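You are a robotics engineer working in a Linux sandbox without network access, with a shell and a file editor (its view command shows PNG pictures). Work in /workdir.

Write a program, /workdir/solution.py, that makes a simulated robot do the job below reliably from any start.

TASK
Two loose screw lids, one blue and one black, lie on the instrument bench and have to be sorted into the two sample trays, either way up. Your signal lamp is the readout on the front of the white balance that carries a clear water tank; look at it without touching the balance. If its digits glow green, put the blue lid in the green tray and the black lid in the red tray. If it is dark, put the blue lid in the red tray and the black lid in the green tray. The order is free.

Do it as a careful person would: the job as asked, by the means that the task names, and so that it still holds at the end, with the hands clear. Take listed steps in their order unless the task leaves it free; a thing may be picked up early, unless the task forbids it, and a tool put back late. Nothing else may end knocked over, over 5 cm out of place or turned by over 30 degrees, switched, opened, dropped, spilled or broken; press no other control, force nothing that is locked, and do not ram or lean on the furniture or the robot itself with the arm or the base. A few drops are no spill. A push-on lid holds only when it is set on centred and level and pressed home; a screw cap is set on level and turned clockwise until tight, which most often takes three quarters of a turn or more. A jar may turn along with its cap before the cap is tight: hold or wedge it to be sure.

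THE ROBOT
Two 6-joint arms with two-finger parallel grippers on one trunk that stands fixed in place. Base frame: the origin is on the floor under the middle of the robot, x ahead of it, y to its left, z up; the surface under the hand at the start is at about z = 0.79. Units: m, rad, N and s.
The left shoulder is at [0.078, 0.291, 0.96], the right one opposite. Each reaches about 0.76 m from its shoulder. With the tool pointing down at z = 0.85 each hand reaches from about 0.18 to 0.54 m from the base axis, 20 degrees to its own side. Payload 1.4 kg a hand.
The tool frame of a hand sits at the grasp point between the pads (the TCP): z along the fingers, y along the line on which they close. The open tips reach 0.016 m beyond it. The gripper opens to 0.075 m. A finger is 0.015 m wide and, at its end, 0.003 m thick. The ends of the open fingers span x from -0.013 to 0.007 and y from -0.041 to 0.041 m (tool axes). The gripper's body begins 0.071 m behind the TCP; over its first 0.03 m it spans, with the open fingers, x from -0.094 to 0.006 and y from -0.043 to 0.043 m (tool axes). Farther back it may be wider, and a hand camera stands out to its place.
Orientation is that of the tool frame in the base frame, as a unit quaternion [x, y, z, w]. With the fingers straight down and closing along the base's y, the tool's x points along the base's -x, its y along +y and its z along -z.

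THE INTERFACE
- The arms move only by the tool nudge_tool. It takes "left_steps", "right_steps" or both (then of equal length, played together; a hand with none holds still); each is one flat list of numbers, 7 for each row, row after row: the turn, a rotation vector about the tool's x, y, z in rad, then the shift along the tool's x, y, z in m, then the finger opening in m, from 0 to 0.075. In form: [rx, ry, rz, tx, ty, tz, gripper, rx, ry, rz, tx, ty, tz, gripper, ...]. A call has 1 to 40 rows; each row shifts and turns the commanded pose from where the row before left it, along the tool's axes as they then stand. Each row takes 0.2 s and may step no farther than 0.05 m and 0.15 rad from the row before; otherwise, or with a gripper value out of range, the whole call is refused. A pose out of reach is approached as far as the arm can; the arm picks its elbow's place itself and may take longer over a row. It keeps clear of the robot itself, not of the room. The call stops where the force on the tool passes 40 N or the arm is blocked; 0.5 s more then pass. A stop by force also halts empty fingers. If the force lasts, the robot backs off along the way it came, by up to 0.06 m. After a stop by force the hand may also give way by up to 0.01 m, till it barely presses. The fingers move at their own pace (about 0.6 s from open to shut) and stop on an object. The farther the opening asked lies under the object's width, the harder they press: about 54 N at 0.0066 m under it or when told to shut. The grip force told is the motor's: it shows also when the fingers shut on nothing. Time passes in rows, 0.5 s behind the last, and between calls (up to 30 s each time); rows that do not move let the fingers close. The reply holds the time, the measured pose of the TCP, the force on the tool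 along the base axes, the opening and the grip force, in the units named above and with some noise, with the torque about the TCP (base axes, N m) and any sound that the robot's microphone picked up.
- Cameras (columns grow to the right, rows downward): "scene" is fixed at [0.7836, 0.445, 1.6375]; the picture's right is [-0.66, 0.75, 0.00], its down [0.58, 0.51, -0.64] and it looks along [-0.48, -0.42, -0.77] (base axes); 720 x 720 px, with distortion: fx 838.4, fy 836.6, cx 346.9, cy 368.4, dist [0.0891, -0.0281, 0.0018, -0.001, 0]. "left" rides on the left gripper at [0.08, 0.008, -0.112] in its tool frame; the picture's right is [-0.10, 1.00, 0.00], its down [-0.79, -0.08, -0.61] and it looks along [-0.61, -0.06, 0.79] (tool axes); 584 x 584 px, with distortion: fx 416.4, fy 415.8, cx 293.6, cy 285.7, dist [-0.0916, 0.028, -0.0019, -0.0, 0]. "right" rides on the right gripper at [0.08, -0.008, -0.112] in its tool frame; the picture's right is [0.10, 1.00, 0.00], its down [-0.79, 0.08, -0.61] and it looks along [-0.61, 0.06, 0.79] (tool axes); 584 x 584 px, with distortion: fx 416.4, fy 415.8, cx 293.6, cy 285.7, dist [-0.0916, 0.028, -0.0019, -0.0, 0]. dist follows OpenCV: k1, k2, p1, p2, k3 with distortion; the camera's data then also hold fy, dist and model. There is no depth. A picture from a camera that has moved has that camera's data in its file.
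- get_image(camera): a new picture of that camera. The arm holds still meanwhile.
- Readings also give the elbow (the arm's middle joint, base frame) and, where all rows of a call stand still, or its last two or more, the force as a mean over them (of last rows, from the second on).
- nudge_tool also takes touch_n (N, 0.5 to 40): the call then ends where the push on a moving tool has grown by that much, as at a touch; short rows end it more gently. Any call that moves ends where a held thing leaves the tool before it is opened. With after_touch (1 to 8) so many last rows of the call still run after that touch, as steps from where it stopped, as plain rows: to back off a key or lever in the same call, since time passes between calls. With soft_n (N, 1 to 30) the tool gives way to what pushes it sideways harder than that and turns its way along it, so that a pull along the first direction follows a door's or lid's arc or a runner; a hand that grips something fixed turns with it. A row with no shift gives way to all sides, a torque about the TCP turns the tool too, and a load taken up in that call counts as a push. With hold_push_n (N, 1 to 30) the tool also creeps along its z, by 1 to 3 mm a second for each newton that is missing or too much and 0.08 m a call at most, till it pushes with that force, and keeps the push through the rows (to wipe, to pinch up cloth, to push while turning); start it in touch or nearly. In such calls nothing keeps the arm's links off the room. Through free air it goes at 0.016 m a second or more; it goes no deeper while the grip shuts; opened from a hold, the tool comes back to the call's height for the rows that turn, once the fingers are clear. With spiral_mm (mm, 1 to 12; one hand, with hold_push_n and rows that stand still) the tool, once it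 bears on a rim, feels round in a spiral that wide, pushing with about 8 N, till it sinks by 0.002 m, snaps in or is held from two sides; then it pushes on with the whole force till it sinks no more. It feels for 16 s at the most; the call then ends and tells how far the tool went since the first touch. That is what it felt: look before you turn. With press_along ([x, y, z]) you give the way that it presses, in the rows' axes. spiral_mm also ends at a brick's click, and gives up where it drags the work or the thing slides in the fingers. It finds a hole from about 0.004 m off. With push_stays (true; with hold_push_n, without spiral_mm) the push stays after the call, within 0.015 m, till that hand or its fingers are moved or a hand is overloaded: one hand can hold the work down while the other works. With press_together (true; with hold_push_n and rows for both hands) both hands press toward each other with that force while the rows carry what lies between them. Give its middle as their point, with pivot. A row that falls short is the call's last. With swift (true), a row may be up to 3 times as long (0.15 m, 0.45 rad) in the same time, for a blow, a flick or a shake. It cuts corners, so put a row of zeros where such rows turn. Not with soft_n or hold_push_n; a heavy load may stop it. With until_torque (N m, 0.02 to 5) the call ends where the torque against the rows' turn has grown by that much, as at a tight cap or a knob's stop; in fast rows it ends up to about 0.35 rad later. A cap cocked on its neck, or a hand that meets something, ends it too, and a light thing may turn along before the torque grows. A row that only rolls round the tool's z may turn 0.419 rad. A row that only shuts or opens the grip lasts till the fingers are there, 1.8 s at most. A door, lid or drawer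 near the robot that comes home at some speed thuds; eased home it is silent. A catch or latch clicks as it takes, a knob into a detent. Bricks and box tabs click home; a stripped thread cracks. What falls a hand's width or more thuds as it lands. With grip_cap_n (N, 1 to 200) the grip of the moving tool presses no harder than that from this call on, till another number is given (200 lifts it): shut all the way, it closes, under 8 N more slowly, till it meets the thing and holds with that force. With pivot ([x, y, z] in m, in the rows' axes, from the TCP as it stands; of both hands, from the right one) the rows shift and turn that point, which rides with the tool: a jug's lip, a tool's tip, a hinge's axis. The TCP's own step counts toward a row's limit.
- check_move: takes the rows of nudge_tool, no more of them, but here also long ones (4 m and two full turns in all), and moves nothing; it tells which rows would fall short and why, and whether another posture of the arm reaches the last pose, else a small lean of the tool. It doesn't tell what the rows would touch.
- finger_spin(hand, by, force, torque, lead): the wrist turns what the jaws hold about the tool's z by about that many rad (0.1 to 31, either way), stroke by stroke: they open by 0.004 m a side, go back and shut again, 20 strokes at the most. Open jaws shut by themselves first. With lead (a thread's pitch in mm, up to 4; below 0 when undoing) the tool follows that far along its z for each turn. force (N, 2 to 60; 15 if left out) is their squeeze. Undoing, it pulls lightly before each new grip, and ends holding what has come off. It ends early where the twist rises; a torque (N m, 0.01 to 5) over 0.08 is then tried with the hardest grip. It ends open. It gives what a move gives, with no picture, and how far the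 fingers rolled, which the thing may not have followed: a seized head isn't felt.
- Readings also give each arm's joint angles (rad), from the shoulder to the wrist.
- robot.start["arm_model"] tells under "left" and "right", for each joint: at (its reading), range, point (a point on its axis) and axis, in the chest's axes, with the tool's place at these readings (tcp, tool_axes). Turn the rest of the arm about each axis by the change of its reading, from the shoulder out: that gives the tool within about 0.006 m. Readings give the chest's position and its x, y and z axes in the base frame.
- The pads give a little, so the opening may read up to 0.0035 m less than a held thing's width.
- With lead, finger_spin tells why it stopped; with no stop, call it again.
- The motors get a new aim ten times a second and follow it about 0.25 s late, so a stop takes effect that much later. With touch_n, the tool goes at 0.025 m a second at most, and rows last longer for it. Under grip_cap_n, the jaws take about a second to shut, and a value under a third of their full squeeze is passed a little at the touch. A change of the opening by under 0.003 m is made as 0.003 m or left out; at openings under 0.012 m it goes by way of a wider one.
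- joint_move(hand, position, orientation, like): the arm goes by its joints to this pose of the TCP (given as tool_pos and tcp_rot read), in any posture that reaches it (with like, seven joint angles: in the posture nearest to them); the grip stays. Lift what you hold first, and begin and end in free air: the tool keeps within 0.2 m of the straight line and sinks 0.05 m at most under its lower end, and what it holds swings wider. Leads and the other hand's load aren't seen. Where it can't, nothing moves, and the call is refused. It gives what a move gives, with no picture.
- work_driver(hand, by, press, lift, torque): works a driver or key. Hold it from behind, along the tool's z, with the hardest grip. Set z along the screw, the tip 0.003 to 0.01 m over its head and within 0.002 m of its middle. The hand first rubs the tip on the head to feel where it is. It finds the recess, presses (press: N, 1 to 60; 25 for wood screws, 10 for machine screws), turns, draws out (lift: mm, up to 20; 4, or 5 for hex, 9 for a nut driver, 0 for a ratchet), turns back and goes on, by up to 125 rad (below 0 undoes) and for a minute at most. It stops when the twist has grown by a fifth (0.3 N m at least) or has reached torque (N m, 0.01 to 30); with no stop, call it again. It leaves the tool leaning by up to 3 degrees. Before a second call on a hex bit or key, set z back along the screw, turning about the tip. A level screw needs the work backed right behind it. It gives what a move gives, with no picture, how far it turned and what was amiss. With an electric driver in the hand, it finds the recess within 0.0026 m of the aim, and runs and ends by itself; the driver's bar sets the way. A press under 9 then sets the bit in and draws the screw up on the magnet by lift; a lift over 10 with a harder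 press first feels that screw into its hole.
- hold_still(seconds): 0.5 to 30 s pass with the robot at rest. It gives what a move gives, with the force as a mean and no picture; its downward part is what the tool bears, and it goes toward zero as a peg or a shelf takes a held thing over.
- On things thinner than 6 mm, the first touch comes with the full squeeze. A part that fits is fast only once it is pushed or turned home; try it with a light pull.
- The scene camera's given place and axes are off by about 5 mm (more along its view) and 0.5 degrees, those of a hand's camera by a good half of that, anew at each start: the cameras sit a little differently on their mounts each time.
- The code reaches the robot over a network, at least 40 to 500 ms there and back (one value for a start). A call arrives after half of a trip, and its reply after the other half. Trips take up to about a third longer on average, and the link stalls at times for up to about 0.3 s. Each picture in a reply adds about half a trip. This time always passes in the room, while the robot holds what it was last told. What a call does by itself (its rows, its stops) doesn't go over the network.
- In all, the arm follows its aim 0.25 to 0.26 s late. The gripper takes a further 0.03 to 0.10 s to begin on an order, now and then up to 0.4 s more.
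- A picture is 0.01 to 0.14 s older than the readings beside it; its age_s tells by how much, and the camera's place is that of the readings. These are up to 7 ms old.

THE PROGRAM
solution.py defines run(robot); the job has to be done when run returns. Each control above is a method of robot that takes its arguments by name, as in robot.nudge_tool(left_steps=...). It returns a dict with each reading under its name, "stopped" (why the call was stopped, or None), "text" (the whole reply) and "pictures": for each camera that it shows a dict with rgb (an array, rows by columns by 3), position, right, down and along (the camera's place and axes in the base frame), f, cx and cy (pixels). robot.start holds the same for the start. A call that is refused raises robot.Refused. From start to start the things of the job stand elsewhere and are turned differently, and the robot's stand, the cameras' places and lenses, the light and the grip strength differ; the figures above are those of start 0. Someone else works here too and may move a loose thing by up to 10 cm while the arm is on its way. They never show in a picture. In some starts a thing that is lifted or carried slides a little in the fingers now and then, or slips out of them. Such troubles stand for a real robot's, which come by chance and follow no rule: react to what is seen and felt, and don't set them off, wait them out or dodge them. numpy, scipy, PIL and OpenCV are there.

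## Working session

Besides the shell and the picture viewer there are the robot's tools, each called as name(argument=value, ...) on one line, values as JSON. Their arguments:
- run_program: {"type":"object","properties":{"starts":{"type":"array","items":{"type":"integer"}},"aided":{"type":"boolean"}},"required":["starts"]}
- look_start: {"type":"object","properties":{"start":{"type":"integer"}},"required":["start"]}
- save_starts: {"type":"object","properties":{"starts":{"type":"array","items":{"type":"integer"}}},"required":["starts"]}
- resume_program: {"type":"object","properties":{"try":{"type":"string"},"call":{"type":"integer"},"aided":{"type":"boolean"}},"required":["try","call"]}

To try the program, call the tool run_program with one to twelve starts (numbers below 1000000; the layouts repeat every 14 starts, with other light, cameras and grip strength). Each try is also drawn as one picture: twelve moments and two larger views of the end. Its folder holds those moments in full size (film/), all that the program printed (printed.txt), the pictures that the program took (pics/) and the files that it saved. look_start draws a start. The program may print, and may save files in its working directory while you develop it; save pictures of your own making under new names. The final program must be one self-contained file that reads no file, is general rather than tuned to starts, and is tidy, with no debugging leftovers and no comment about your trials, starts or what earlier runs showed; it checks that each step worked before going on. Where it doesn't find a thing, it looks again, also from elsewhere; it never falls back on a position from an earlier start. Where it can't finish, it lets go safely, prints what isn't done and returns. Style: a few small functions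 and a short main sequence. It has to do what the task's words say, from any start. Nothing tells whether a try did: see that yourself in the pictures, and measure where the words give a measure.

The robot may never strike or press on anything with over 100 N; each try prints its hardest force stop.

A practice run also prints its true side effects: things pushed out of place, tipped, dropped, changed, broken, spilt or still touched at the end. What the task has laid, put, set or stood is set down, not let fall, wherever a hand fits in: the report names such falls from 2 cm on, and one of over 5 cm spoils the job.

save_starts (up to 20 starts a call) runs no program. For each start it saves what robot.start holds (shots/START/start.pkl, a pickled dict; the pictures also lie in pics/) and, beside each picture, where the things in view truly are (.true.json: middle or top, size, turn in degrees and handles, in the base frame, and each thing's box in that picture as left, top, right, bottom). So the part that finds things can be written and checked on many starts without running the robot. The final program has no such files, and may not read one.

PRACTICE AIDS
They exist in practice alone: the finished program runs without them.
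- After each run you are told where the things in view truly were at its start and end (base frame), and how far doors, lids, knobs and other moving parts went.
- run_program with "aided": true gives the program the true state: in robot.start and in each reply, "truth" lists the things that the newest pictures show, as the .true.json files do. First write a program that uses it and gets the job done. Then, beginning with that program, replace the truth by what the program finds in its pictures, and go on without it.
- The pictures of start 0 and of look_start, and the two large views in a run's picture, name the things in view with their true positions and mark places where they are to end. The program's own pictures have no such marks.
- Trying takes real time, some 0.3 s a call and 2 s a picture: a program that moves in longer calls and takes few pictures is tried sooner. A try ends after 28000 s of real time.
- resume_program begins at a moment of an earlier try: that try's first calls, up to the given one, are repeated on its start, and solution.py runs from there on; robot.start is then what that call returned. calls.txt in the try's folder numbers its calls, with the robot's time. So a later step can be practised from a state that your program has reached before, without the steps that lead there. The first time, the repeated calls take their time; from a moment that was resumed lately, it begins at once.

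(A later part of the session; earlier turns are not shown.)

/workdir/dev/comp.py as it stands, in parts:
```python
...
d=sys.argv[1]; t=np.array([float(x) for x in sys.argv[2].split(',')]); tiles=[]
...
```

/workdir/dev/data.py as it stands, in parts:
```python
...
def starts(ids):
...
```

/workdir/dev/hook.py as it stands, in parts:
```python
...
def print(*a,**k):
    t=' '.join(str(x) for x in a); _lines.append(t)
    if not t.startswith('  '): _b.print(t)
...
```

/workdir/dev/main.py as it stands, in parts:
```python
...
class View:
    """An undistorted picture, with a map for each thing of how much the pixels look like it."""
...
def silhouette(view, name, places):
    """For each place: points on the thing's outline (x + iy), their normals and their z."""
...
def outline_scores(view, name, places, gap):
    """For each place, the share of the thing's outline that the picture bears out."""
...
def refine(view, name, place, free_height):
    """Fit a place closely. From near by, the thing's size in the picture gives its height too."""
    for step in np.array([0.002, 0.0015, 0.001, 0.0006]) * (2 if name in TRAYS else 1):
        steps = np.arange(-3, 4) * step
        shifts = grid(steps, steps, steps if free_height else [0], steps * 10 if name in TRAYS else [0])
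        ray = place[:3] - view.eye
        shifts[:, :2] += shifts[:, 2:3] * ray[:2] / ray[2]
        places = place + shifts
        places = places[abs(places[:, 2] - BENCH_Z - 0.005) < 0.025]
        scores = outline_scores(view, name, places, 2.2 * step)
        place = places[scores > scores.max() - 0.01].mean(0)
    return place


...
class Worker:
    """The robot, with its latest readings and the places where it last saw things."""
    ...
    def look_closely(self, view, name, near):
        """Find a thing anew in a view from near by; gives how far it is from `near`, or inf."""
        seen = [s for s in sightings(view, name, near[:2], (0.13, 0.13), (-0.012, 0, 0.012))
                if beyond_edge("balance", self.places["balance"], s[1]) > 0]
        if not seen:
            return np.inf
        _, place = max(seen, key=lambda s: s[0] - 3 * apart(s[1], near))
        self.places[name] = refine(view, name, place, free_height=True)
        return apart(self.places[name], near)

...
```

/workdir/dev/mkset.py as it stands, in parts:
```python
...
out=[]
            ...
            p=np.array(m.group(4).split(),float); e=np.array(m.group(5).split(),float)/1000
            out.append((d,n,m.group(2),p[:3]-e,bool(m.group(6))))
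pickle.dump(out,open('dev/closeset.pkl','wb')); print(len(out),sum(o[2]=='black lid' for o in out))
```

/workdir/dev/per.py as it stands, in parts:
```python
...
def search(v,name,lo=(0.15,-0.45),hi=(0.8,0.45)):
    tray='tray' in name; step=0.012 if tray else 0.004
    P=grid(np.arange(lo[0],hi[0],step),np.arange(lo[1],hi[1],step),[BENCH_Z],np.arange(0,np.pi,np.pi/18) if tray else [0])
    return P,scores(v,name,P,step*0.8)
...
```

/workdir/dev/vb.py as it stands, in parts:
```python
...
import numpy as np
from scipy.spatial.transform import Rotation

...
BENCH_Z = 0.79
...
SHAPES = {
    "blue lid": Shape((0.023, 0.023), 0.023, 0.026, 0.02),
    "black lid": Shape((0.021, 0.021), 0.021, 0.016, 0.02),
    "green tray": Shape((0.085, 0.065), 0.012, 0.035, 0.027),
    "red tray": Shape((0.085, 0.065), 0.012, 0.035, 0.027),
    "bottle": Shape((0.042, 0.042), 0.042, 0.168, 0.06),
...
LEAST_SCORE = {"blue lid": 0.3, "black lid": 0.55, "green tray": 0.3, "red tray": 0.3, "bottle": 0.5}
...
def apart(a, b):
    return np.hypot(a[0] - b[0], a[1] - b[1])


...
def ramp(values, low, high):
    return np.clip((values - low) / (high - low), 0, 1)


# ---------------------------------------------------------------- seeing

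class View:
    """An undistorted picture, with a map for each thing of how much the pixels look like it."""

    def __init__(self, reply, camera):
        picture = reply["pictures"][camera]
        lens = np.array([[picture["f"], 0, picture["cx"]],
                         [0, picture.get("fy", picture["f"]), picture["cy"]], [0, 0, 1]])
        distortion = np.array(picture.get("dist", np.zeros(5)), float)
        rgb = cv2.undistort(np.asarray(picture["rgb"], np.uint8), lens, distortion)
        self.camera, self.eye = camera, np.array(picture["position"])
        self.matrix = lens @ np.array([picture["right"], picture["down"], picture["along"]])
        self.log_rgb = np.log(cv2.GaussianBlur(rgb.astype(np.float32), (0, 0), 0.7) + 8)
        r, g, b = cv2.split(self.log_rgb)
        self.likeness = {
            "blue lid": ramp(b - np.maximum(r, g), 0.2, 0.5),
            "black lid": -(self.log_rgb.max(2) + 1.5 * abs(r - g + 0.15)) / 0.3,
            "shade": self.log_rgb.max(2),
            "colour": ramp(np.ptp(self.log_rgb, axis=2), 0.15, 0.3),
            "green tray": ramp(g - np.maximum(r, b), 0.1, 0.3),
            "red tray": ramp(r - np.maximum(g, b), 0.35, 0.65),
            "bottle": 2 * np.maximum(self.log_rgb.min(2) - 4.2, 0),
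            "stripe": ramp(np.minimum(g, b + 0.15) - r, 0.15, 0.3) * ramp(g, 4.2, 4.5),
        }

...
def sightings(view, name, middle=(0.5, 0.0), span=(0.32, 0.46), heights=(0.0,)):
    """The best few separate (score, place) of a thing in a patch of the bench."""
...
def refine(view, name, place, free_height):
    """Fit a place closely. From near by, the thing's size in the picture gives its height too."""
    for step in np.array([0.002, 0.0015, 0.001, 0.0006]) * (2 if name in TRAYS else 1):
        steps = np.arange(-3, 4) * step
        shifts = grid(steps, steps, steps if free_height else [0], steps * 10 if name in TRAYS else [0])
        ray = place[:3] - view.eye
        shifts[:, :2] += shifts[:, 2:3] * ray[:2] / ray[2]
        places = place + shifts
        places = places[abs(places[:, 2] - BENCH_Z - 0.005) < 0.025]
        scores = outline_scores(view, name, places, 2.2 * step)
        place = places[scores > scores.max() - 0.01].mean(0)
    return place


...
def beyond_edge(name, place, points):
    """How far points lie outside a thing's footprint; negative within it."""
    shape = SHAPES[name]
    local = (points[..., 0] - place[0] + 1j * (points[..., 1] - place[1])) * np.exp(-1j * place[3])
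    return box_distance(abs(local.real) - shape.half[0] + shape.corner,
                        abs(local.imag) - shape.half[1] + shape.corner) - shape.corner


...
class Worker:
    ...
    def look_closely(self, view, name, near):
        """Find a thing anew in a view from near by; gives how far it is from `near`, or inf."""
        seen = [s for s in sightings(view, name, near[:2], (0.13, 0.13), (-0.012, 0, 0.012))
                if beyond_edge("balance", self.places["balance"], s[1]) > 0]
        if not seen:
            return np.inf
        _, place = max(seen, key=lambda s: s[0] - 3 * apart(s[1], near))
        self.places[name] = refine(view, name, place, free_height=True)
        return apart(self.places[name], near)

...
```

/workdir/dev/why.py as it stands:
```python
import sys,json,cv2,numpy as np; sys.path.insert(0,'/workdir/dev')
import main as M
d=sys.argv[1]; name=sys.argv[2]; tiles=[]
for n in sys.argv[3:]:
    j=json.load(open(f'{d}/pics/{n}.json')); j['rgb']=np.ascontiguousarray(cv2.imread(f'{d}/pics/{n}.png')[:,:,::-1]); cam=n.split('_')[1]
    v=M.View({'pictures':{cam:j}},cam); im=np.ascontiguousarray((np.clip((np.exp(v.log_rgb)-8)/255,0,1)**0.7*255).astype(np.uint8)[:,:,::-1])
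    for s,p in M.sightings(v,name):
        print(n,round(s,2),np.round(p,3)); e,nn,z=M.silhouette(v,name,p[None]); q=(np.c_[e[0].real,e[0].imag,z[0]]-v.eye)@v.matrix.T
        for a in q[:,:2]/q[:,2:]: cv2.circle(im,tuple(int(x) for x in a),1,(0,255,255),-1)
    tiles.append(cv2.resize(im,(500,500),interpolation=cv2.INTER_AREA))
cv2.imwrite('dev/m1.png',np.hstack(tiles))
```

```bash
cd /workdir; for r in 015_start36 015_start38 015_start41 015_start34; do echo $r; grep get_image runs/$r/calls.txt | awk '{printf "%s ",$1}' | cut -c1-400; echo; ls runs/$r/pics/*.png | xargs -n1 basename | sed 's/.png//' | sort -n | tr '\n' ' ' | cut -c1-900; echo; done; cat dev/mont.py; nproc
```

```text
015_start36
3 4 5 6 7 8 11 14 20 29 30 31 34 36 43 48 60 62 63 64 67 69 75 85 86 87 90 93 95 101 105 111 115 127 129 130 131 132 133 134 

000_left 000_right 000_scene 003_scene 004_right 005_left 006_scene 007_right 008_left 012_right 015_right 022_right 034_scene 035_right 036_left 040_right 042_right 050_right 056_right 071_right 073_scene 074_right 075_left 079_left 081_left 088_left 101_scene 102_right 103_left 107_left 110_left 112_left 119_left 123_left 130_left 135_left 149_left 151_scene 152_right 153_left 154_scene 155_right 156_left 

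015_start38
3 4 5 8 9 10 13 14 15 18 21 27 35 45 46 47 50 52 55 61 68 74 85 94 105 107 108 109 111 114 122 133 134 135 138 141 144 147 148 149 152 155 158 163 166 167 168 171 174 177 185 188 195 198 206 209 215 220 223 224 225 228 240 241 242 245 250 252 254 263 266 272 278 281 282 283 286 298 299 300 303 308 310 312 319 321 331 334 341 345 352 357 360 361 362 364 376 377 378 381 384 386 392 398 400 401 402 4

000_left 000_right 000_scene 003_scene 004_right 005_left 008_scene 009_right 010_left 014_scene 015_right 016_left 020_right 023_right 030_right 040_right 053_scene 054_right 055_left 059_right 061_right 064_right 071_right 080_right 087_right 101_right 112_right 125_right 127_scene 128_right 129_left 131_left 135_left 144_left 157_scene 158_right 159_left 162_left 166_left 169_left 172_scene 173_right 174_left 177_left 180_left 184_left 189_left 193_scene 194_right 195_left 198_left 202_left 205_left 213_left 217_left 224_left 227_left 236_left 239_left 246_left 251_left 255_scene 256_right 257_left 260_left 273_scene 274_right 275_left 278_right 283_left 286_left 288_left 297_left 300_left 307_left 313_left 317_scene 318_right 319_left 322_left 335_scene 336_right 337_left 340_right 345_left 347_left 349_left 357_left 359_left 369_left 372_left 380_left 384_left 391_left 397_left 400_

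015_start41
3 4 5 6 7 8 11 13 16 22 30 31 32 35 37 43 47 58 61 62 63 66 69 72 79 88 89 90 93 94 95 98 99 100 103 104 105 108 111 114 115 116 119 120 121 124 125 126 129 130 131 134 135 136 140 142 144 146 147 148 151 152 153 156 157 158 161 162 163 166 167 168 171 172 173 176 177 178 181 182 183 186 187 188 192 196 198 199 200 203 204 205 208 209 210 213 214 215 218 219 220 223 224 225 228 229 230 233 234 235

000_left 000_right 000_scene 003_scene 004_right 005_left 006_scene 007_right 008_left 012_right 014_right 017_right 024_right 035_scene 036_right 037_left 041_right 043_right 050_right 055_right 069_right 073_scene 074_right 075_left 079_left 082_left 086_left 094_left 105_scene 106_right 107_left 111_scene 112_right 113_left 117_scene 118_right 119_left 123_scene 124_right 125_left 129_left 132_left 135_scene 136_right 137_left 140_scene 141_right 142_left 145_scene 146_right 147_left 150_scene 151_right 152_left 155_scene 156_right 157_left 161_left 164_left 166_left 168_scene 169_right 170_left 173_scene 174_right 175_left 178_scene 179_right 180_left 183_scene 184_right 185_left 188_scene 189_right 190_left 193_scene 194_right 195_left 198_scene 199_right 200_left 203_scene 204_right 205_left 208_scene 209_right 210_left 214_right 219_left 221_scene 222_right 223_left 226_scene 227_

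015_start34
3 4 5 6 7 8 10 13 19 27 28 29 32 35 41 45 46 47 49 51 57 67 68 69 72 74 80 85 97 99 100 101 103 105 112 117 131 133 134 135 

000_left 000_right 000_scene 003_scene 004_right 005_left 006_scene 007_right 008_left 011_right 014_right 021_right 032_scene 033_right 034_left 038_right 041_right 048_right 054_scene 055_right 056_left 059_left 061_left 068_left 081_scene 082_right 083_left 087_left 089_left 096_left 102_left 116_left 119_scene 120_right 121_left 123_right 126_right 133_right 139_right 155_left 158_scene 159_right 160_left 

import sys,cv2,numpy as np
out=sys.argv[1]; fs=sys.argv[2:]
ims=[]
for f in fs:
    im=cv2.resize(cv2.imread(f),(440,440),interpolation=cv2.INTER_AREA); cv2.putText(im,f.split('/')[1][4:]+' '+f.split('/')[-1][:-4],(5,18),0,0.55,(0,255,255),2); ims.append(im)
n=3 if len(ims)!=4 else 2
while len(ims)%n: ims.append(ims[0]*0)
cv2.imwrite(out,np.vstack([np.hstack(ims[i:i+n]) for i in range(0,len(ims),n)]))
2
```

```bash
cd /workdir; python dev/comp.py runs/015_start38 0.395,0.051 157_scene 159_left 162_left 166_left 169_left 177_left; cp dev/m1.png dev/m2.png;  python dev/comp.py runs/015_start36 0.388,0.065 101_scene 103_left 107_left 110_left 112_left 119_left; cp dev/m1.png dev/m3.png; python dev/comp.py runs/015_start36 0.506,0.148 149_left 151_scene 152_right 153_left 154_scene 156_left; python -c "
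import cv2,numpy as np
cv2.imwrite('dev/m1.png',np.vstack([cv2.imread('dev/m%d.png'%i) for i in (2,3,1)]))"
```

```text
157_scene 0.65 [0.4  0.05]
  contrast [1. 1. 1. 1. 1. 1. 1. 1. 1. 1. 1. 1. 1. 1. 1. 1.]
  top [49. 54. 55. 50. 35. 14.  9.  5.  2.  1.  1.  1.  4.  9. 18. 37.] std 0.73858416 colour 0.0 out 76.302475
159_left 0.38 [0.4  0.02]
  contrast [-0.08  0.01  0.19  1.    1.    1.    0.7   1.    1.    0.05  0.2   0.01  0.03 -0.02  0.07  0.03]
  top [61. 60. 60. 59. 56. 55. 56. 56. 59. 60. 61. 61. 61. 62. 62. 62.] std 0.035365477 colour 0.0 out 70.24307
162_left 0.58 [0.4  0.06]
  contrast [0.79 0.84 1.   1.   1.   1.   1.   1.   1.   1.   1.   1.   1.   0.93 0.62 0.68]
  top [18. 12. 16. 23. 27. 29. 30. 26. 22. 22. 16.  6.  6.  7. 11. 20.] std 0.32596368 colour 0.0 out 76.38114
166_left 0.36 [0.38 0.03]
  contrast [ 0.18 -0.1   1.    1.   -1.    1.    1.    0.03  0.07  1.   -0.07 -1.    0.    0.02  0.04  0.08]
  top [75. 77. 76. 72. 72. 75. 76. 77. 74. 64. 76. 81. 86. 87. 82. 75.] std 0.057751298 colour 0.0 out 86.99564
169_left 0.35 [0.4  0.04]
  contrast [ 0.04 -0.07  0.03  1.   -0.04  1.    1.    1.    1.    0.3   0.01 -0.06  0.08 -0.02 -0.16 -0.06]
  top [74. 75. 75. 76. 74. 71. 69. 72. 76. 76. 77. 76. 77. 76. 75. 74.] std 0.024597526 colour 0.0 out 82.65748
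177_left 0.65 [0.4  0.06]
  contrast [1.   1.   1.   1.   1.   1.   1.   1.   1.   1.   1.   1.   1.   1.   1.   0.94]
  top [26. 33. 33. 31. 34. 39. 38. 31. 27. 27. 27. 22. 10. 12. 16. 20.] std 0.26584682 colour 0.0 out 78.93259
101_scene 0.39 [0.39 0.02]
  contrast [ 0.17  1.    0.57  1.    1.    1.    1.    0.27  0.05  0.06  0.11  0.08 -0.    0.07  0.04  0.01]
  top [81. 79. 78. 75. 73. 75. 78. 79. 79. 81. 81. 81. 82. 82. 81. 80.] std 0.029608354 colour 0.0 out 88.3523
103_left 0.45 [0.39 0.07]
  contrast [ 0.06  0.15  1.    1.    1.    1.    1.    0.33  1.    1.   -0.01  0.07  0.1  -0.03  0.05  0.11]
  top [75. 74. 74. 72. 68. 51. 57. 68. 71. 72. 73. 74. 73. 74. 76. 75.] std 0.09070569 colour 0.0 out 84.00892
107_left 0.65 [0.39 0.07]
  contrast [1. 1. 1. 1. 1. 1. 1. 1. 1. 1. 1. 1. 1. 1. 1. 1.]
  top [15. 14. 26. 32. 37. 35. 36. 34. 29. 27. 21.  7.  7.  9. 11. 13.] std 0.3848065 colour 0.0 out 86.028534
110_left 0.65 [0.39 0.07]
  contrast [1. 1. 1. 1. 1. 1. 1. 1. 1. 1. 1. 1. 1. 1. 1. 1.]
  top [16. 16. 14. 23. 30. 31. 33. 34. 32. 29. 24. 19.  7. 10. 12. 15.] std 0.31063226 colour 0.00059270754 out 78.76967
112_left 0.65 [0.39 0.07]
  contrast [1. 1. 1. 1. 1. 1. 1. 1. 1. 1. 1. 1. 1. 1. 1. 1.]
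  top [18. 16. 15. 18. 26. 30. 30. 31. 29. 24. 20. 11.  8. 10. 12. 15.] std 0.2909431 colour 0.0 out 77.74818
119_left 0.62 [0.39 0.07]
  contrast [1.   1.   1.   1.   0.28 1.   1.   1.   1.   1.   1.   1.   1.   0.97 1.   1.  ]
  top [15. 15. 13. 17. 27. 31. 33. 33. 29. 25. 20.  7.  6.  9. 11. 13.] std 0.3372472 colour 0.004685572 out 74.34308
149_left 0.36 [0.54 0.15]
  contrast [-0.01  0.04  0.1   0.01  1.    1.    1.    1.    0.95 -0.27  1.    0.11  0.02 -0.07 -0.01  0.01]
  top [76. 74. 74. 73. 72. 73. 70. 67. 70. 75. 75. 75. 75. 75. 75. 75.] std 0.029297559 colour 0.0 out 83.83465
151_scene 0.46 [0.51 0.1 ]
  contrast [ 0.02  1.    1.    1.    1.    1.    1.    1.    1.    0.01  0.02 -0.14  0.   -0.02  0.02 -0.05]
  top [90. 88. 84. 76. 74. 83. 87. 88. 88. 87. 89. 88. 89. 89. 90. 90.] std 0.05370403 colour 0.0 out 97.34891
152_right 0.64 [0.52 0.18]
  contrast [1.   1.   1.   1.   1.   1.   1.   1.   1.   1.   1.   1.   1.   0.96 1.   1.  ]
  top [13. 15. 14. 11.  9.  7.  6.  6.  9. 13. 17. 22. 23. 23. 22. 17.] std 0.26477116 colour 0.00023975615 out 57.328125
153_left 0.26 [0.58 0.19]
  contrast [-0.05  0.59  1.    1.    1.    1.    1.    1.    1.   -0.01  0.02  0.03 -0.01 -0.04 -0.07  0.11]
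  top [69. 69. 68. 69. 68. 68. 68. 69. 68. 67. 68. 68. 68. 69. 67. 67.] std 0.0077404156 colour 0.0 out 77.05442
154_scene 0.45 [0.51 0.1 ]
  contrast [ 0.02  0.98  1.    1.    1.    1.    1.    1.    1.   -0.07 -0.01 -0.02  0.06 -0.05  0.02 -0.1 ]
  top [90. 89. 84. 75. 74. 83. 87. 87. 88. 86. 88. 87. 88. 89. 90. 90.] std 0.05320001 colour 0.0 out 97.23524
156_left 0.25 [0.58 0.19]
  contrast [-0.02  0.72  1.    1.    1.    1.    1.    1.    1.   -0.03 -0.02  0.01 -0.05 -0.   -0.1  -0.03]
  top [78. 78. 78. 78. 78. 78. 78. 78. 78. 77. 77. 76. 77. 78. 78. 78.] std 0.0062116766 colour 0.0 out 86.65578
```

View /workdir/dev/m1.png

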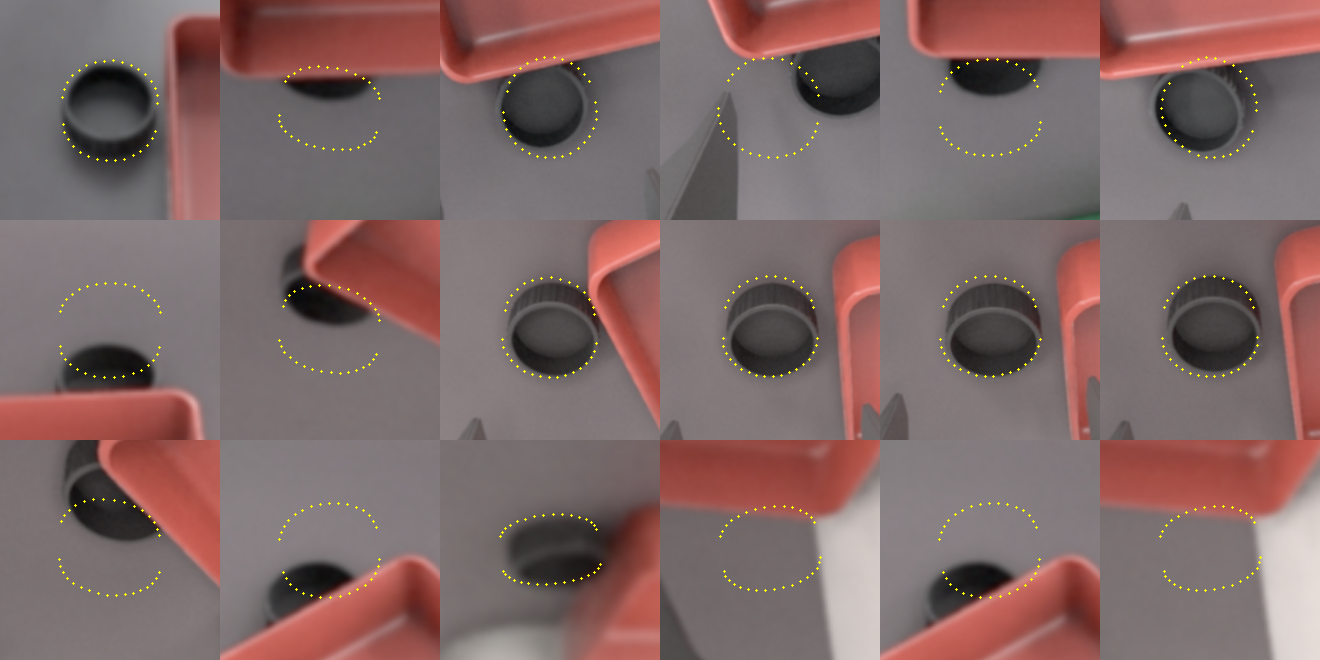

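```bash
cd /workdir; ls runs/014_start38/pics/*.png | xargs -n1 basename | sed 's/.png//' | sort -n | tr '\n' ' '; echo; grep -E "look (left|right) (green|red) tray" runs/0{09,10,11,12,13,14}*/log.txt | sed -E 's/ +/ /g' | awk '$6=="None" || $6>35' | cut -c1-170;  grep -E "look (left|right) (green|red) tray" runs/0{09,10,11,12,13,14}*/log.txt | wc -l
```

```text
000_left 000_right 000_scene 003_scene 004_right 005_left 008_scene 009_right 010_left 014_scene 015_right 016_left 020_right 023_right 030_right 036_right 049_right 061_right 076_left 078_scene 079_right 080_left 081_scene 082_right 083_left 088_left 091_left 101_left 107_left 122_left 124_scene 125_right 126_left 
runs/009_start15/log.txt: look right green tray 45 [ 0.5914 -0.0739 0.7955 2.8625] err mm [10 8 5] rel [ 102. 51. -115.]
runs/010_start17/log.txt: look left red tray 40 [0.4521 0.1988 0.7952 0.5655] err mm [ 2 -2 5] rel [ 99. -1. -119.]
runs/011_start24/log.txt: look left green tray 118 [ 0.4954 -0.0209 0.8127 2.7374] err mm [-90 64 23] rel [ 27. -31. -97.]
runs/013_start33/log.txt: look right green tray 57 [ 0.675 -0.0297 0.7726 2.0404] err mm [ 52 37 -17] rel [ 155. 77. -139.]
runs/014_start38/log.txt: look left green tray 114 [ 0.4923 -0.0203 0.8143 2.7362] err mm [-93 65 24] rel [ 24. -36. -98.]
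148
```

```bash
cd /workdir; python dev/why.py runs/014_start38 "green tray" 076_left 036_right; cp dev/m1.png dev/m2.png; grep -B8 -A6 -E "green tray 57" runs/013_start33/log.txt | cut -c1-150;  grep -B6 -A6 -E "green tray 118" runs/011_start24/log.txt | cut -c1-150
```

```text
076_left 0.52 [ 0.54  -0.052  0.79   1.222]
036_right 0.34 [ 0.576 -0.112  0.79   1.047]
  lower -> 4.9 mm xy err [3. 1.]
  #60 t=74.0 right rows=3 [0.6251, -0.0643, 0.8162] lean 36 w 0.0597 g 0.1 F [-3.4, -0.8, -0.3]  
  #61 t=75.6 right rows=5 [0.6211, -0.0649, 0.8689] lean 37 w 0.0597 g 0.1 F [-6.7, -2.0, -1.7]  
  plan left 1 cost 0.00 [0.4815 0.0311 0.83  ] yaw 0 lean 25
  plan right 1 cost 0.27 [ 0.5215 -0.1076  0.83  ] yaw 0 lean 25
  #62 t=77.2 right rows=5 [0.5194, -0.1083, 0.9217] lean 26 w 0.0749 g 0.0 F [9.6, 5.3, 2.1]  
  #63 t=78.0 right rows=1 [0.5141, -0.1095, 0.9177] lean 25 w 0.0749 g 0.1 F [-2.6, -0.4, -1.4]  
  look right blue lid 11 [ 0.6386 -0.0587  0.7985  0.    ] err mm [10  9  5] rel [ 119.   48. -113.]
  look right green tray 57 [ 0.675  -0.0297  0.7726  2.0404] err mm [ 52  37 -17] rel [ 155.   77. -139.]
  in tray blue lid True edge -19 dz 26
  #65 t=81.1 right rows=11 [0.2865, -0.3038, 1.0227] lean 25 w 0.0228 g 0.0 F [4.1, 0.3, 2.6]  
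  #66 t=81.9 right rows=1 [0.2821, -0.3038, 1.017] lean 25 w 0.0053 g 0.1 F [2.8, -0.8, 2.4]  
  note blue lid [ 0.62  -0.079] err mm [ -9 -11  -4]; black lid [0.431 0.003] err mm [-9 -7  0]; green tray [ 0.616 -0.076] err mm [-7 -9  0]; red tra
  plan left 77 cost 0.92 [0.5842 0.1567 0.794 ] yaw 0 lean 20
  plan left 1 cost 0.00 [0.4314 0.0033 0.79  ] yaw 0 lean 20
  plan right 1 cost 1.98 [ 0.5229 -0.111   0.83  ] yaw 45 lean 30
  #74 t=95.8 right rows=14 [0.2871, -0.3, 1.0241] lean 26 w 0.0 g 46.3 F [1.3, 1.2, -0.4]  
  #75 t=96.5 right rows=1 [0.2831, -0.303, 1.0189] lean 25 w 0.0 g 45.8 F [0.9, 1.2, 1.8]  
  #76 t=99.5 left rows=12 [0.4615, 0.0162, 0.9229] lean 25 w 0.0749 g 0.1 F [-8.9, 6.2, -1.5]  
  #77 t=100.2 left rows=1 [0.4634, 0.0135, 0.9155] lean 25 w 0.0749 g 0.0 F [-6.9, 5.7, -1.9]  
  look left black lid 6 [ 0.5923 -0.0845  0.7741  0.    ] err mm [ -4  11 -20] rel [ 124.  -94. -135.]
  look left green tray 118 [ 0.4954 -0.0209  0.8127  2.7374] err mm [-90  64  23] rel [ 27. -31. -97.]
  in tray black lid False edge 29 dz -39
  #79 t=104.0 left rows=12 [0.2847, 0.2984, 1.0142] lean 25 w 0.013 g 0.0 F [2.4, 0.9, 0.7]  
  #80 t=104.8 left rows=1 [0.2848, 0.3034, 1.0176] lean 25 w 0.0 g 12.7 F [-2.0, -2.3, -2.8]  
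  note blue lid [0.375 0.146] err mm [ 4 -1 -4]; black lid [ 0.6 -0.1] err mm [ 4 -5 -4]; green tray [ 0.588 -0.087] err mm [ 3 -2  0]; red tray [0.37
  note blue lid [0.375 0.146] err mm [ 4 -1 -4]; black lid [ 0.601 -0.1  ] err mm [ 5 -5 -4]; green tray [ 0.588 -0.087] err mm [ 3 -2  0]; red tray [
The blue lid is in the red tray.
```

View /workdir/dev/m2.png

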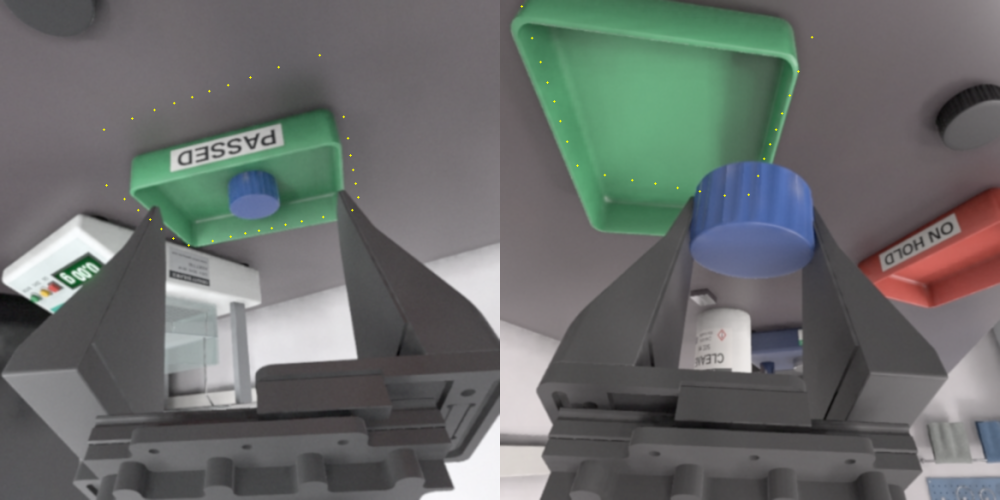

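```bash
cd /workdir; cp dev/main.py dev/main_v4.py; python - <<'E'
s=open('dev/mkset.py').read()
s=s.replace("(blue lid|black lid) (\\S+)","(blue lid|black lid|green tray|red tray) (\\S+)")
s=s.replace("out.append((d,n,m.group(2),p[:3]-e,bool(m.group(6))))","out.append((d,n,m.group(2),p[:3]-e,bool(m.group(6))))\n            if 'tray' in m.group(2) and (abs(out[-1][3][2]-0.79)>0.002): out.pop()")
open('dev/mkset.py','w').write(s)
E
python dev/mkset.py
cat > dev/ev10.py <<'E'
# close looks at the trays: fit error with look_closely as the program calls it
import sys,importlib,pickle,json,cv2,numpy as np; sys.path.insert(0,'/workdir/dev')
from multiprocessing import Pool
M=importlib.import_module(sys.argv[1]); KIND=sys.argv[2] if len(sys.argv)>2 else 'tray'
def pic(d,n):
    j=json.load(open(f'{d}/pics/{n}.json')); j['rgb']=np.ascontiguousarray(cv2.imread(f'{d}/pics/{n}.png')[:,:,::-1]); return j
class R: start={}
def job(it):
    d,n,name,t,tilt=it; cam=n.split('_')[1]; v=M.View({'pictures':{cam:pic(d,n)}},cam)
    px=v.matrix@(t+[0,0,.01]-v.eye); px=px[:2]/px[2] if px[2]>0 else np.array([-1,-1])
    if 'lid' in name and (not(30<px[0]<554 and 20<px[1]<330) or np.linalg.norm(t-v.eye)>0.4): return None
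    w=M.Worker(R); w.places['balance']=np.array([5,5,0,0.]); m=w.look_closely(v,name,np.array([*t,0]))
    return (np.nan,)*3 if np.isinf(m) else tuple((w.places[name][:3]-t)*1000)
if __name__=='__main__':
    items=[i for i in pickle.load(open('dev/closeset.pkl','rb')) if KIND in i[2] and not ('015_start38' in i[0] and int(i[1].split('_')[0])>250) and not ('015_start36' in i[0] and int(i[1].split('_')[0])>120)]
    R_=[(i,r) for i,r in zip(items,Pool(2).map(job,items)) if r]
    A=np.array([r for _,r in R_]); np.set_printoptions(suppress=True,precision=1,linewidth=200)
    print(len(A),'missed',np.isnan(A[:,0]).sum(),'err rms',np.sqrt(np.nanmean(A**2,0)),'z range',np.nanpercentile(A[:,2],[0,2,10,90,98,100]))
    for i,r in R_:
        if not np.hypot(r[0],r[1])<22: print(i[0][5:],i[1],i[2],i[4],np.array(r))
E
time python dev/ev10.py main_v4
sed -e 's/(0.13, 0.13), (-0.012, 0, 0.012))/(0.13, 0.13), (-0.024, -0.012, 0, 0.012, 0.024))/; s/abs(places\[:, 2\] - BENCH_Z - 0.005) < 0.025/abs(places[:, 2] - BENCH_Z) < 0.032/' dev/main_v4.py > dev/va.py; time python dev/ev10.py va
```

```text
936 380
228 missed 6 err rms [12.8 10.2 10. ] z range [-19.2 -17.8 -13.2  10.   21.8  29.8]
006_start0 071_left red tray False [-56.5  -1.3  20.7]
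007_start6 031_right green tray False [-24.   -6.   -2.4]
007_start6 037_right green tray False [-21.8  -7.9  -2.6]
008_start10 028_right green tray False [nan nan nan]
008_start10 028_right green tray False [nan nan nan]
008_start10 028_right green tray False [nan nan nan]
008_start10 028_right green tray False [nan nan nan]
008_start10 028_right green tray False [nan nan nan]
008_start10 028_right green tray False [nan nan nan]
009_start35 071_left red tray False [ 26.5 -13.3 -18.3]
009_start35 096_left red tray False [ 27.8   1.7 -14.8]
010_start14 206_left green tray False [25.1  3.7 -4.6]
011_start20 068_left green tray False [-54.6   7.4   9.5]
011_start20 091_left green tray False [-56.6   3.2  10.3]
011_start23 079_right green tray False [19.1 18.5 -3.5]
011_start24 091_left green tray False [-89.7  63.6  22.7]
014_start38 036_right green tray False [54.4 58.4 -8.1]
014_start38 049_right green tray False [45.4 50.4 -2.1]
015_start38 101_right green tray False [12.5 18.7 20.7]
228 missed 0 err rms [12.3  8.6 12.3] z range [-31.2 -29.  -15.2  11.   25.   29.7]
006_start0 069_left red tray False [-59.6  -1.4  24. ]
006_start0 071_left red tray False [-56.5  -1.3  20.7]
007_start6 031_right green tray False [-24.   -6.   -2.4]
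007_start6 037_right green tray False [-21.8  -7.9  -2.6]
007_start7 240_right green tray False [ 78.5   3.2 -25.6]
009_start35 071_left red tray False [ 26.3 -13.8 -18.5]
009_start35 096_left red tray False [ 27.8   1.7 -14.8]
010_start14 206_left green tray False [25.1  3.7 -4.6]
010_start19 091_right green tray False [ 57.3  28.2 -24.8]
010_start20 028_left red tray False [ 22.2   7.5 -31.1]
010_start21 028_left red tray False [ 22.8  -9.  -18.7]
011_start20 028_left red tray False [ 21.3   6.  -31.2]
011_start20 068_left green tray False [ 26.   -0.1 -26.5]
011_start20 079_left green tray False [ 26.   -4.4 -27.2]
011_start20 091_left green tray False [ 21.2  -6.2 -25.6]
011_start23 079_right green tray False [19.1 18.5 -3.5]
013_start29 048_left green tray False [ 11.5 -21.7 -22.6]
014_start34 071_left red tray False [  1.8 -37.4 -29.8]
015_start34 102_left red tray False [ 24.8   2.8 -28.3]
015_start38 101_right green tray False [12.6 18.9 21.1]
real	0m33.398s
user	0m56.426s
sys	0m7.296s

real	0m42.538s
user	1m11.970s
sys	0m10.769s
```

```bash
cd /workdir; cat > dev/show10.py <<'E'
import sys,importlib,pickle,json,cv2,numpy as np; sys.path.insert(0,'/workdir/dev')
M=importlib.import_module(sys.argv[1])
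items=pickle.load(open('dev/closeset.pkl','rb')); tiles=[]
class R: start={}
for a in sys.argv[3:]:
    r,n=a.split(':'); d,n,name,t,_=[i for i in items if r in i[0] and i[1]==n and sys.argv[2] in i[2]][0]
    j=json.load(open(f'{d}/pics/{n}.json')); j['rgb']=np.ascontiguousarray(cv2.imread(f'{d}/pics/{n}.png')[:,:,::-1]); cam=n.split('_')[1]
    v=M.View({'pictures':{cam:j}},cam); im=np.ascontiguousarray((np.clip((np.exp(v.log_rgb)-8)/255,0,1)**0.7*255).astype(np.uint8)[:,:,::-1])
    w=M.Worker(R); w.places['balance']=np.array([5,5,0,0.]); m=w.look_closely(v,name,np.array([*t,0]))
    if np.isfinite(m):
        p=w.places[name]; e,nn,z=M.silhouette(v,name,p[None]); q=(np.c_[e[0].real,e[0].imag,z[0]]-v.eye)@v.matrix.T
        print(a,np.round((p[:3]-t)*1000),M.outline_scores(v,name,p[None],0.005))
        for b in q[:,:2]/q[:,2:]: cv2.circle(im,tuple(int(x) for x in b),3,(0,255,255),-1)
    tiles.append(cv2.resize(im,(400,400),interpolation=cv2.INTER_AREA))
while len(tiles)%3: tiles.append(tiles[0]*0)
cv2.imwrite('dev/m1.png',np.vstack([np.hstack(tiles[i:i+3]) for i in range(0,len(tiles),3)]))
E
python dev/show10.py va tray 006_start0:071_left 006_start0:069_left 007_start7:240_right 010_start19:091_right 014_start34:071_left 011_start20:068_left
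```

```text
006_start0:071_left [-56.  -1.  21.] [0.40279874]
006_start0:069_left [-60.  -1.  24.] [0.46875]
007_start7:240_right [ 79.   3. -26.] [0.31345624]
010_start19:091_right [ 57.  28. -25.] [0.65502411]
014_start34:071_left [  2. -37. -30.] [0.42067128]
011_start20:068_left [ 26.  -0. -27.] [0.43123364]
```

View /workdir/dev/m1.png

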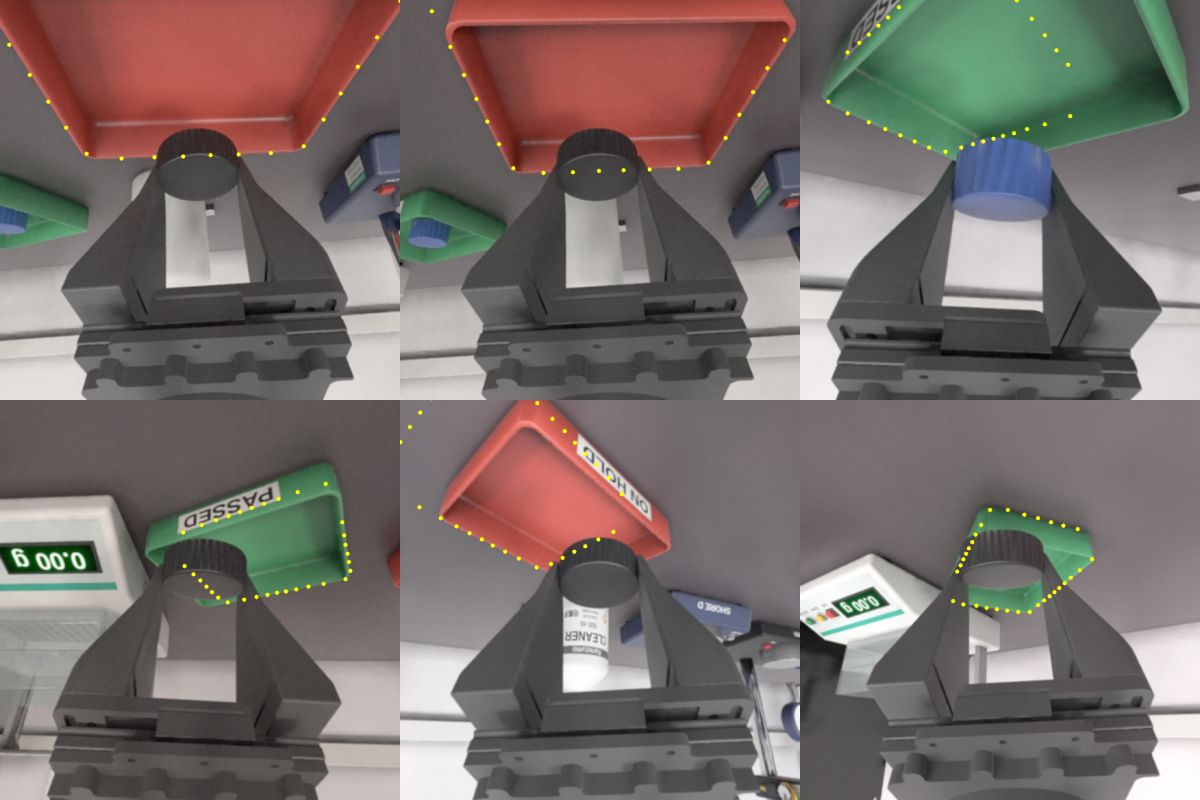

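```bash
cd /workdir; python - <<'E'
s=open('dev/ev10.py').read()
s=s.replace("class R: start={}","class R: start={}\nimport re\nfrom data import starts\nTT={i:T for i,s,T,B in starts(range(14))}\nSHIFT=float(sys.argv[3]) if len(sys.argv)>3 else 0.012")
s=s.replace("m=w.look_closely(v,name,np.array([*t,0]))","k=int(re.search(r'start(\\d+)',d).group(1))%14; rng=np.random.default_rng(int(n.split('_')[0])+k); a=rng.uniform(0,6.3)\n    yaw=np.radians(TT[k]['tray pass' if 'green' in name else 'tray hold']['yaw'])+rng.normal(0,.03+SHIFT*2) if 'tray' in name else 0\n    m=w.look_closely(v,name,np.array([t[0]+SHIFT*np.cos(a),t[1]+SHIFT*np.sin(a),0.79,yaw]))")
s=s.replace("    R_=[","    items=list({(i[0],i[1],i[2]):i for i in items if not i[0].startswith('runs/00') or i[0][5:8]>='008'}.values())\n    R_=[")
open('dev/ev10.py','w').write(s)

s=open('dev/main_v4.py').read()
s=s.replace("from scipy.spatial","from scipy.ndimage import binary_fill_holes\nfrom scipy.spatial")
s=s.replace('''"green tray": ramp(g - np.maximum(r, b), 0.1, 0.3),
            "red tray": ramp(r - np.maximum(g, b), 0.35, 0.65),''','''"green tray": filled(ramp(g - np.maximum(r, b), 0.1, 0.3)),
            "red tray": filled(ramp(r - np.maximum(g, b), 0.35, 0.65)),''')
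s=s.replace('''# ---------------------------------------------------------------- seeing
''','''# ---------------------------------------------------------------- seeing

def filled(likeness):
    """The likeness with its holes, such as a label, filled in."""
    return np.maximum(likeness, binary_fill_holes(likeness > 0.5) & (likeness <= 0.5))

''')
open('dev/va.py','w').write(s)
old=s[s.index("        seen = [s for s in sightings(view, name, near[:2]"):s.index("        return apart(self.places[name], near)")]
new='''        seen = sightings(view, name, near[:2], (0.13, 0.13), (-0.016, 0, 0.016))
        places = np.array([refine(view, name, place, free_height=True) for _, place in seen + [(0, near)]])
        scores = outline_scores(view, name, places, 0.15 * SHAPES[name].half[1])
        good = (scores > LEAST_SCORE[name]) & (beyond_edge("balance", self.places["balance"], places) > 0)
        if not good.any():
            return np.inf
        self.places[name] = places[good][(scores - 3 * apart(places.T, near))[good].argmax()]
'''
s=s.replace(old,new).replace("abs(places[:, 2] - BENCH_Z - 0.005) < 0.025","abs(places[:, 2] - BENCH_Z) < 0.03")
open('dev/vb.py','w').write(s)
E
for m in main_v4 va vb; do echo $m; python dev/ev10.py $m tray; done
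```

```text
main_v4
164 missed 1 err rms [12.1  8.7 11.1] z range [-19.1 -18.3 -14.8   9.9  25.9  29. ]
008_start10 028_right green tray False [nan nan nan]
008_start13 028_right green tray False [ 78.1  25.7 -12. ]
009_start35 071_left red tray False [ 27.2 -13.1 -19. ]
009_start35 096_left red tray False [ 26.2   1.6 -13.6]
011_start20 068_left green tray False [-55.1   7.5   9.7]
011_start20 079_left green tray False [-56.1   4.5   9.9]
011_start20 091_left green tray False [-7.1 35.3  8.8]
011_start23 079_right green tray False [18.5 18.3 -3.1]
013_start28 062_left green tray False [29.1  6.8 -4. ]
014_start36 066_left red tray False [ 4.9 31.6 -7. ]
015_start38 101_right green tray False [13.3 19.1 20.5]
va
164 missed 1 err rms [11.9  8.6 11. ] z range [-19.1 -18.3 -14.8   9.9  25.9  28.6]
008_start10 028_right green tray False [nan nan nan]
008_start13 028_right green tray False [ 78.1  25.7 -12. ]
009_start35 071_left red tray False [ 27.2 -13.1 -19. ]
009_start35 096_left red tray False [ 26.2   1.6 -13.6]
011_start20 068_left green tray False [-55.1   7.5   9.7]
011_start20 079_left green tray False [-56.1   4.5   9.9]
011_start20 091_left green tray False [-7.1 35.3  8.8]
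011_start23 079_right green tray False [18.5 18.3 -3.1]
014_start36 066_left red tray False [ 4.9 31.6 -7. ]
015_start38 101_right green tray False [13.3 19.1 20.5]
vb
164 missed 1 err rms [ 8.7  7.3 12.4] z range [-29.7 -28.5 -16.1   9.5  26.9  28.8]
008_start10 028_right green tray False [nan nan nan]
009_start35 071_left red tray False [ 26.3 -13.8 -18.6]
009_start35 096_left red tray False [ 26.4   1.6 -13.9]
010_start20 028_left red tray False [ 20.9   7.6 -29.4]
011_start20 091_left green tray False [ 23.7  -5.1 -25.6]
011_start23 079_right green tray False [18.5 18.1 -3.1]
015_start38 101_right green tray False [12.4 18.6 20.7]
```

```bash
cd /workdir; sed -e 's/"green tray": filled(\(.*\)),$/"green tray": \1,/; s/"red tray": filled(\(.*\)),$/"red tray": \1,/' dev/vb.py > dev/vc.py; grep -n '"green tray": \|"red tray": ' dev/vc.py | head -5; echo vc; python dev/ev10.py vc tray; for m in main_v4 vb vc; do echo $m shifted; python dev/ev10.py $m tray 0.08; done
```

```text
28:    "green tray": Shape((0.085, 0.065), 0.012, 0.035, 0.027),
29:    "red tray": Shape((0.085, 0.065), 0.012, 0.035, 0.027),
36:LEAST_SCORE = {"blue lid": 0.3, "black lid": 0.5, "green tray": 0.3, "red tray": 0.3, "bottle": 0.5}
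93:            "green tray": ramp(g - np.maximum(r, b), 0.1, 0.3),
94:            "red tray": ramp(r - np.maximum(g, b), 0.35, 0.65),
vc
164 missed 1 err rms [ 8.6  7.2 12.2] z range [-29.7 -26.8 -16.1  10.2  26.9  28.8]
008_start10 028_right green tray False [nan nan nan]
009_start35 071_left red tray False [ 26.3 -13.8 -18.6]
009_start35 096_left red tray False [ 26.4   1.6 -13.9]
010_start20 028_left red tray False [ 20.9   7.6 -29.4]
011_start20 091_left green tray False [ 23.7  -5.1 -25.6]
011_start23 079_right green tray False [18.5 18.1 -3.1]
015_start38 101_right green tray False [12.4 18.6 20.7]
main_v4 shifted
164 missed 0 err rms [12.7 10.3 11.3] z range [-19.4 -18.8 -15.   10.3  26.7  29.2]
008_start12 029_right green tray False [-24.6 -55.8  18.4]
008_start13 028_right green tray False [ 79.   25.6 -12.2]
009_start35 071_left red tray False [ 27.4 -12.8 -19. ]
009_start35 096_left red tray False [ 26.    1.6 -13.8]
010_start19 091_right green tray False [ 52.8  25.5 -19.4]
011_start20 068_left green tray False [-5.2 39.9  8. ]
011_start20 079_left green tray False [-6.9 36.3  8.1]
011_start20 091_left green tray False [-56.8   3.4  10.4]
011_start23 079_right green tray False [18.9 18.2 -3.4]
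013_start33 075_right green tray False [ 51.9  36.  -16.7]
015_start38 101_right green tray False [12.9 19.  20.8]
vb shifted
164 missed 1 err rms [13.8 10.3 12.6] z range [-29.5 -28.5 -19.2   9.5  26.2  28.7]
008_start10 028_right green tray False [nan nan nan]
008_start12 069_left red tray False [-51.4  30.8   4.8]
008_start13 028_right green tray False [60.8  4.2  6.8]
009_start10 028_right green tray False [ 23.7   9.7 -27.3]
009_start35 071_left red tray False [ 26.6 -13.2 -18.5]
009_start35 096_left red tray False [ 27.6   1.9 -14.8]
010_start19 030_left red tray False [ 57.   24.6 -19.7]
011_start20 079_left green tray False [ 26.9  -4.7 -27.7]
011_start20 091_left green tray False [ 25.1  -5.1 -26.4]
011_start23 079_right green tray False [18.9 18.2 -3.4]
013_start29 048_left green tray False [ 11.5 -22.  -22.7]
014_start38 061_right green tray False [ 82.4  84.5 -25.2]
015_start34 102_left red tray False [ 25.7   3.8 -28.8]
015_start38 101_right green tray False [12.  18.4 20.9]
vc shifted
164 missed 1 err rms [14.3 11.1 12.6] z range [-29.5 -28.5 -19.2  10.   26.2  28.7]
008_start10 028_right green tray False [nan nan nan]
008_start12 069_left red tray False [-51.4  30.8   4.8]
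008_start13 028_right green tray False [60.8  4.2  6.8]
009_start10 028_right green tray False [ 23.7   9.7 -27.3]
009_start10 048_left green tray False [-50.3  54.6  14.3]
009_start35 071_left red tray False [ 26.6 -13.2 -18.5]
009_start35 096_left red tray False [ 27.6   1.9 -14.8]
010_start19 030_left red tray False [ 57.   24.6 -19.7]
011_start20 079_left green tray False [ 26.9  -4.7 -27.7]
011_start20 091_left green tray False [ 25.1  -5.1 -26.4]
011_start23 079_right green tray False [18.9 18.2 -3.4]
013_start29 048_left green tray False [ 11.5 -22.  -22.7]
014_start38 061_right green tray False [ 82.4  84.5 -25.2]
015_start34 102_left red tray False [ 25.7   3.8 -28.8]
015_start38 101_right green tray False [12.  18.4 20.9]
```

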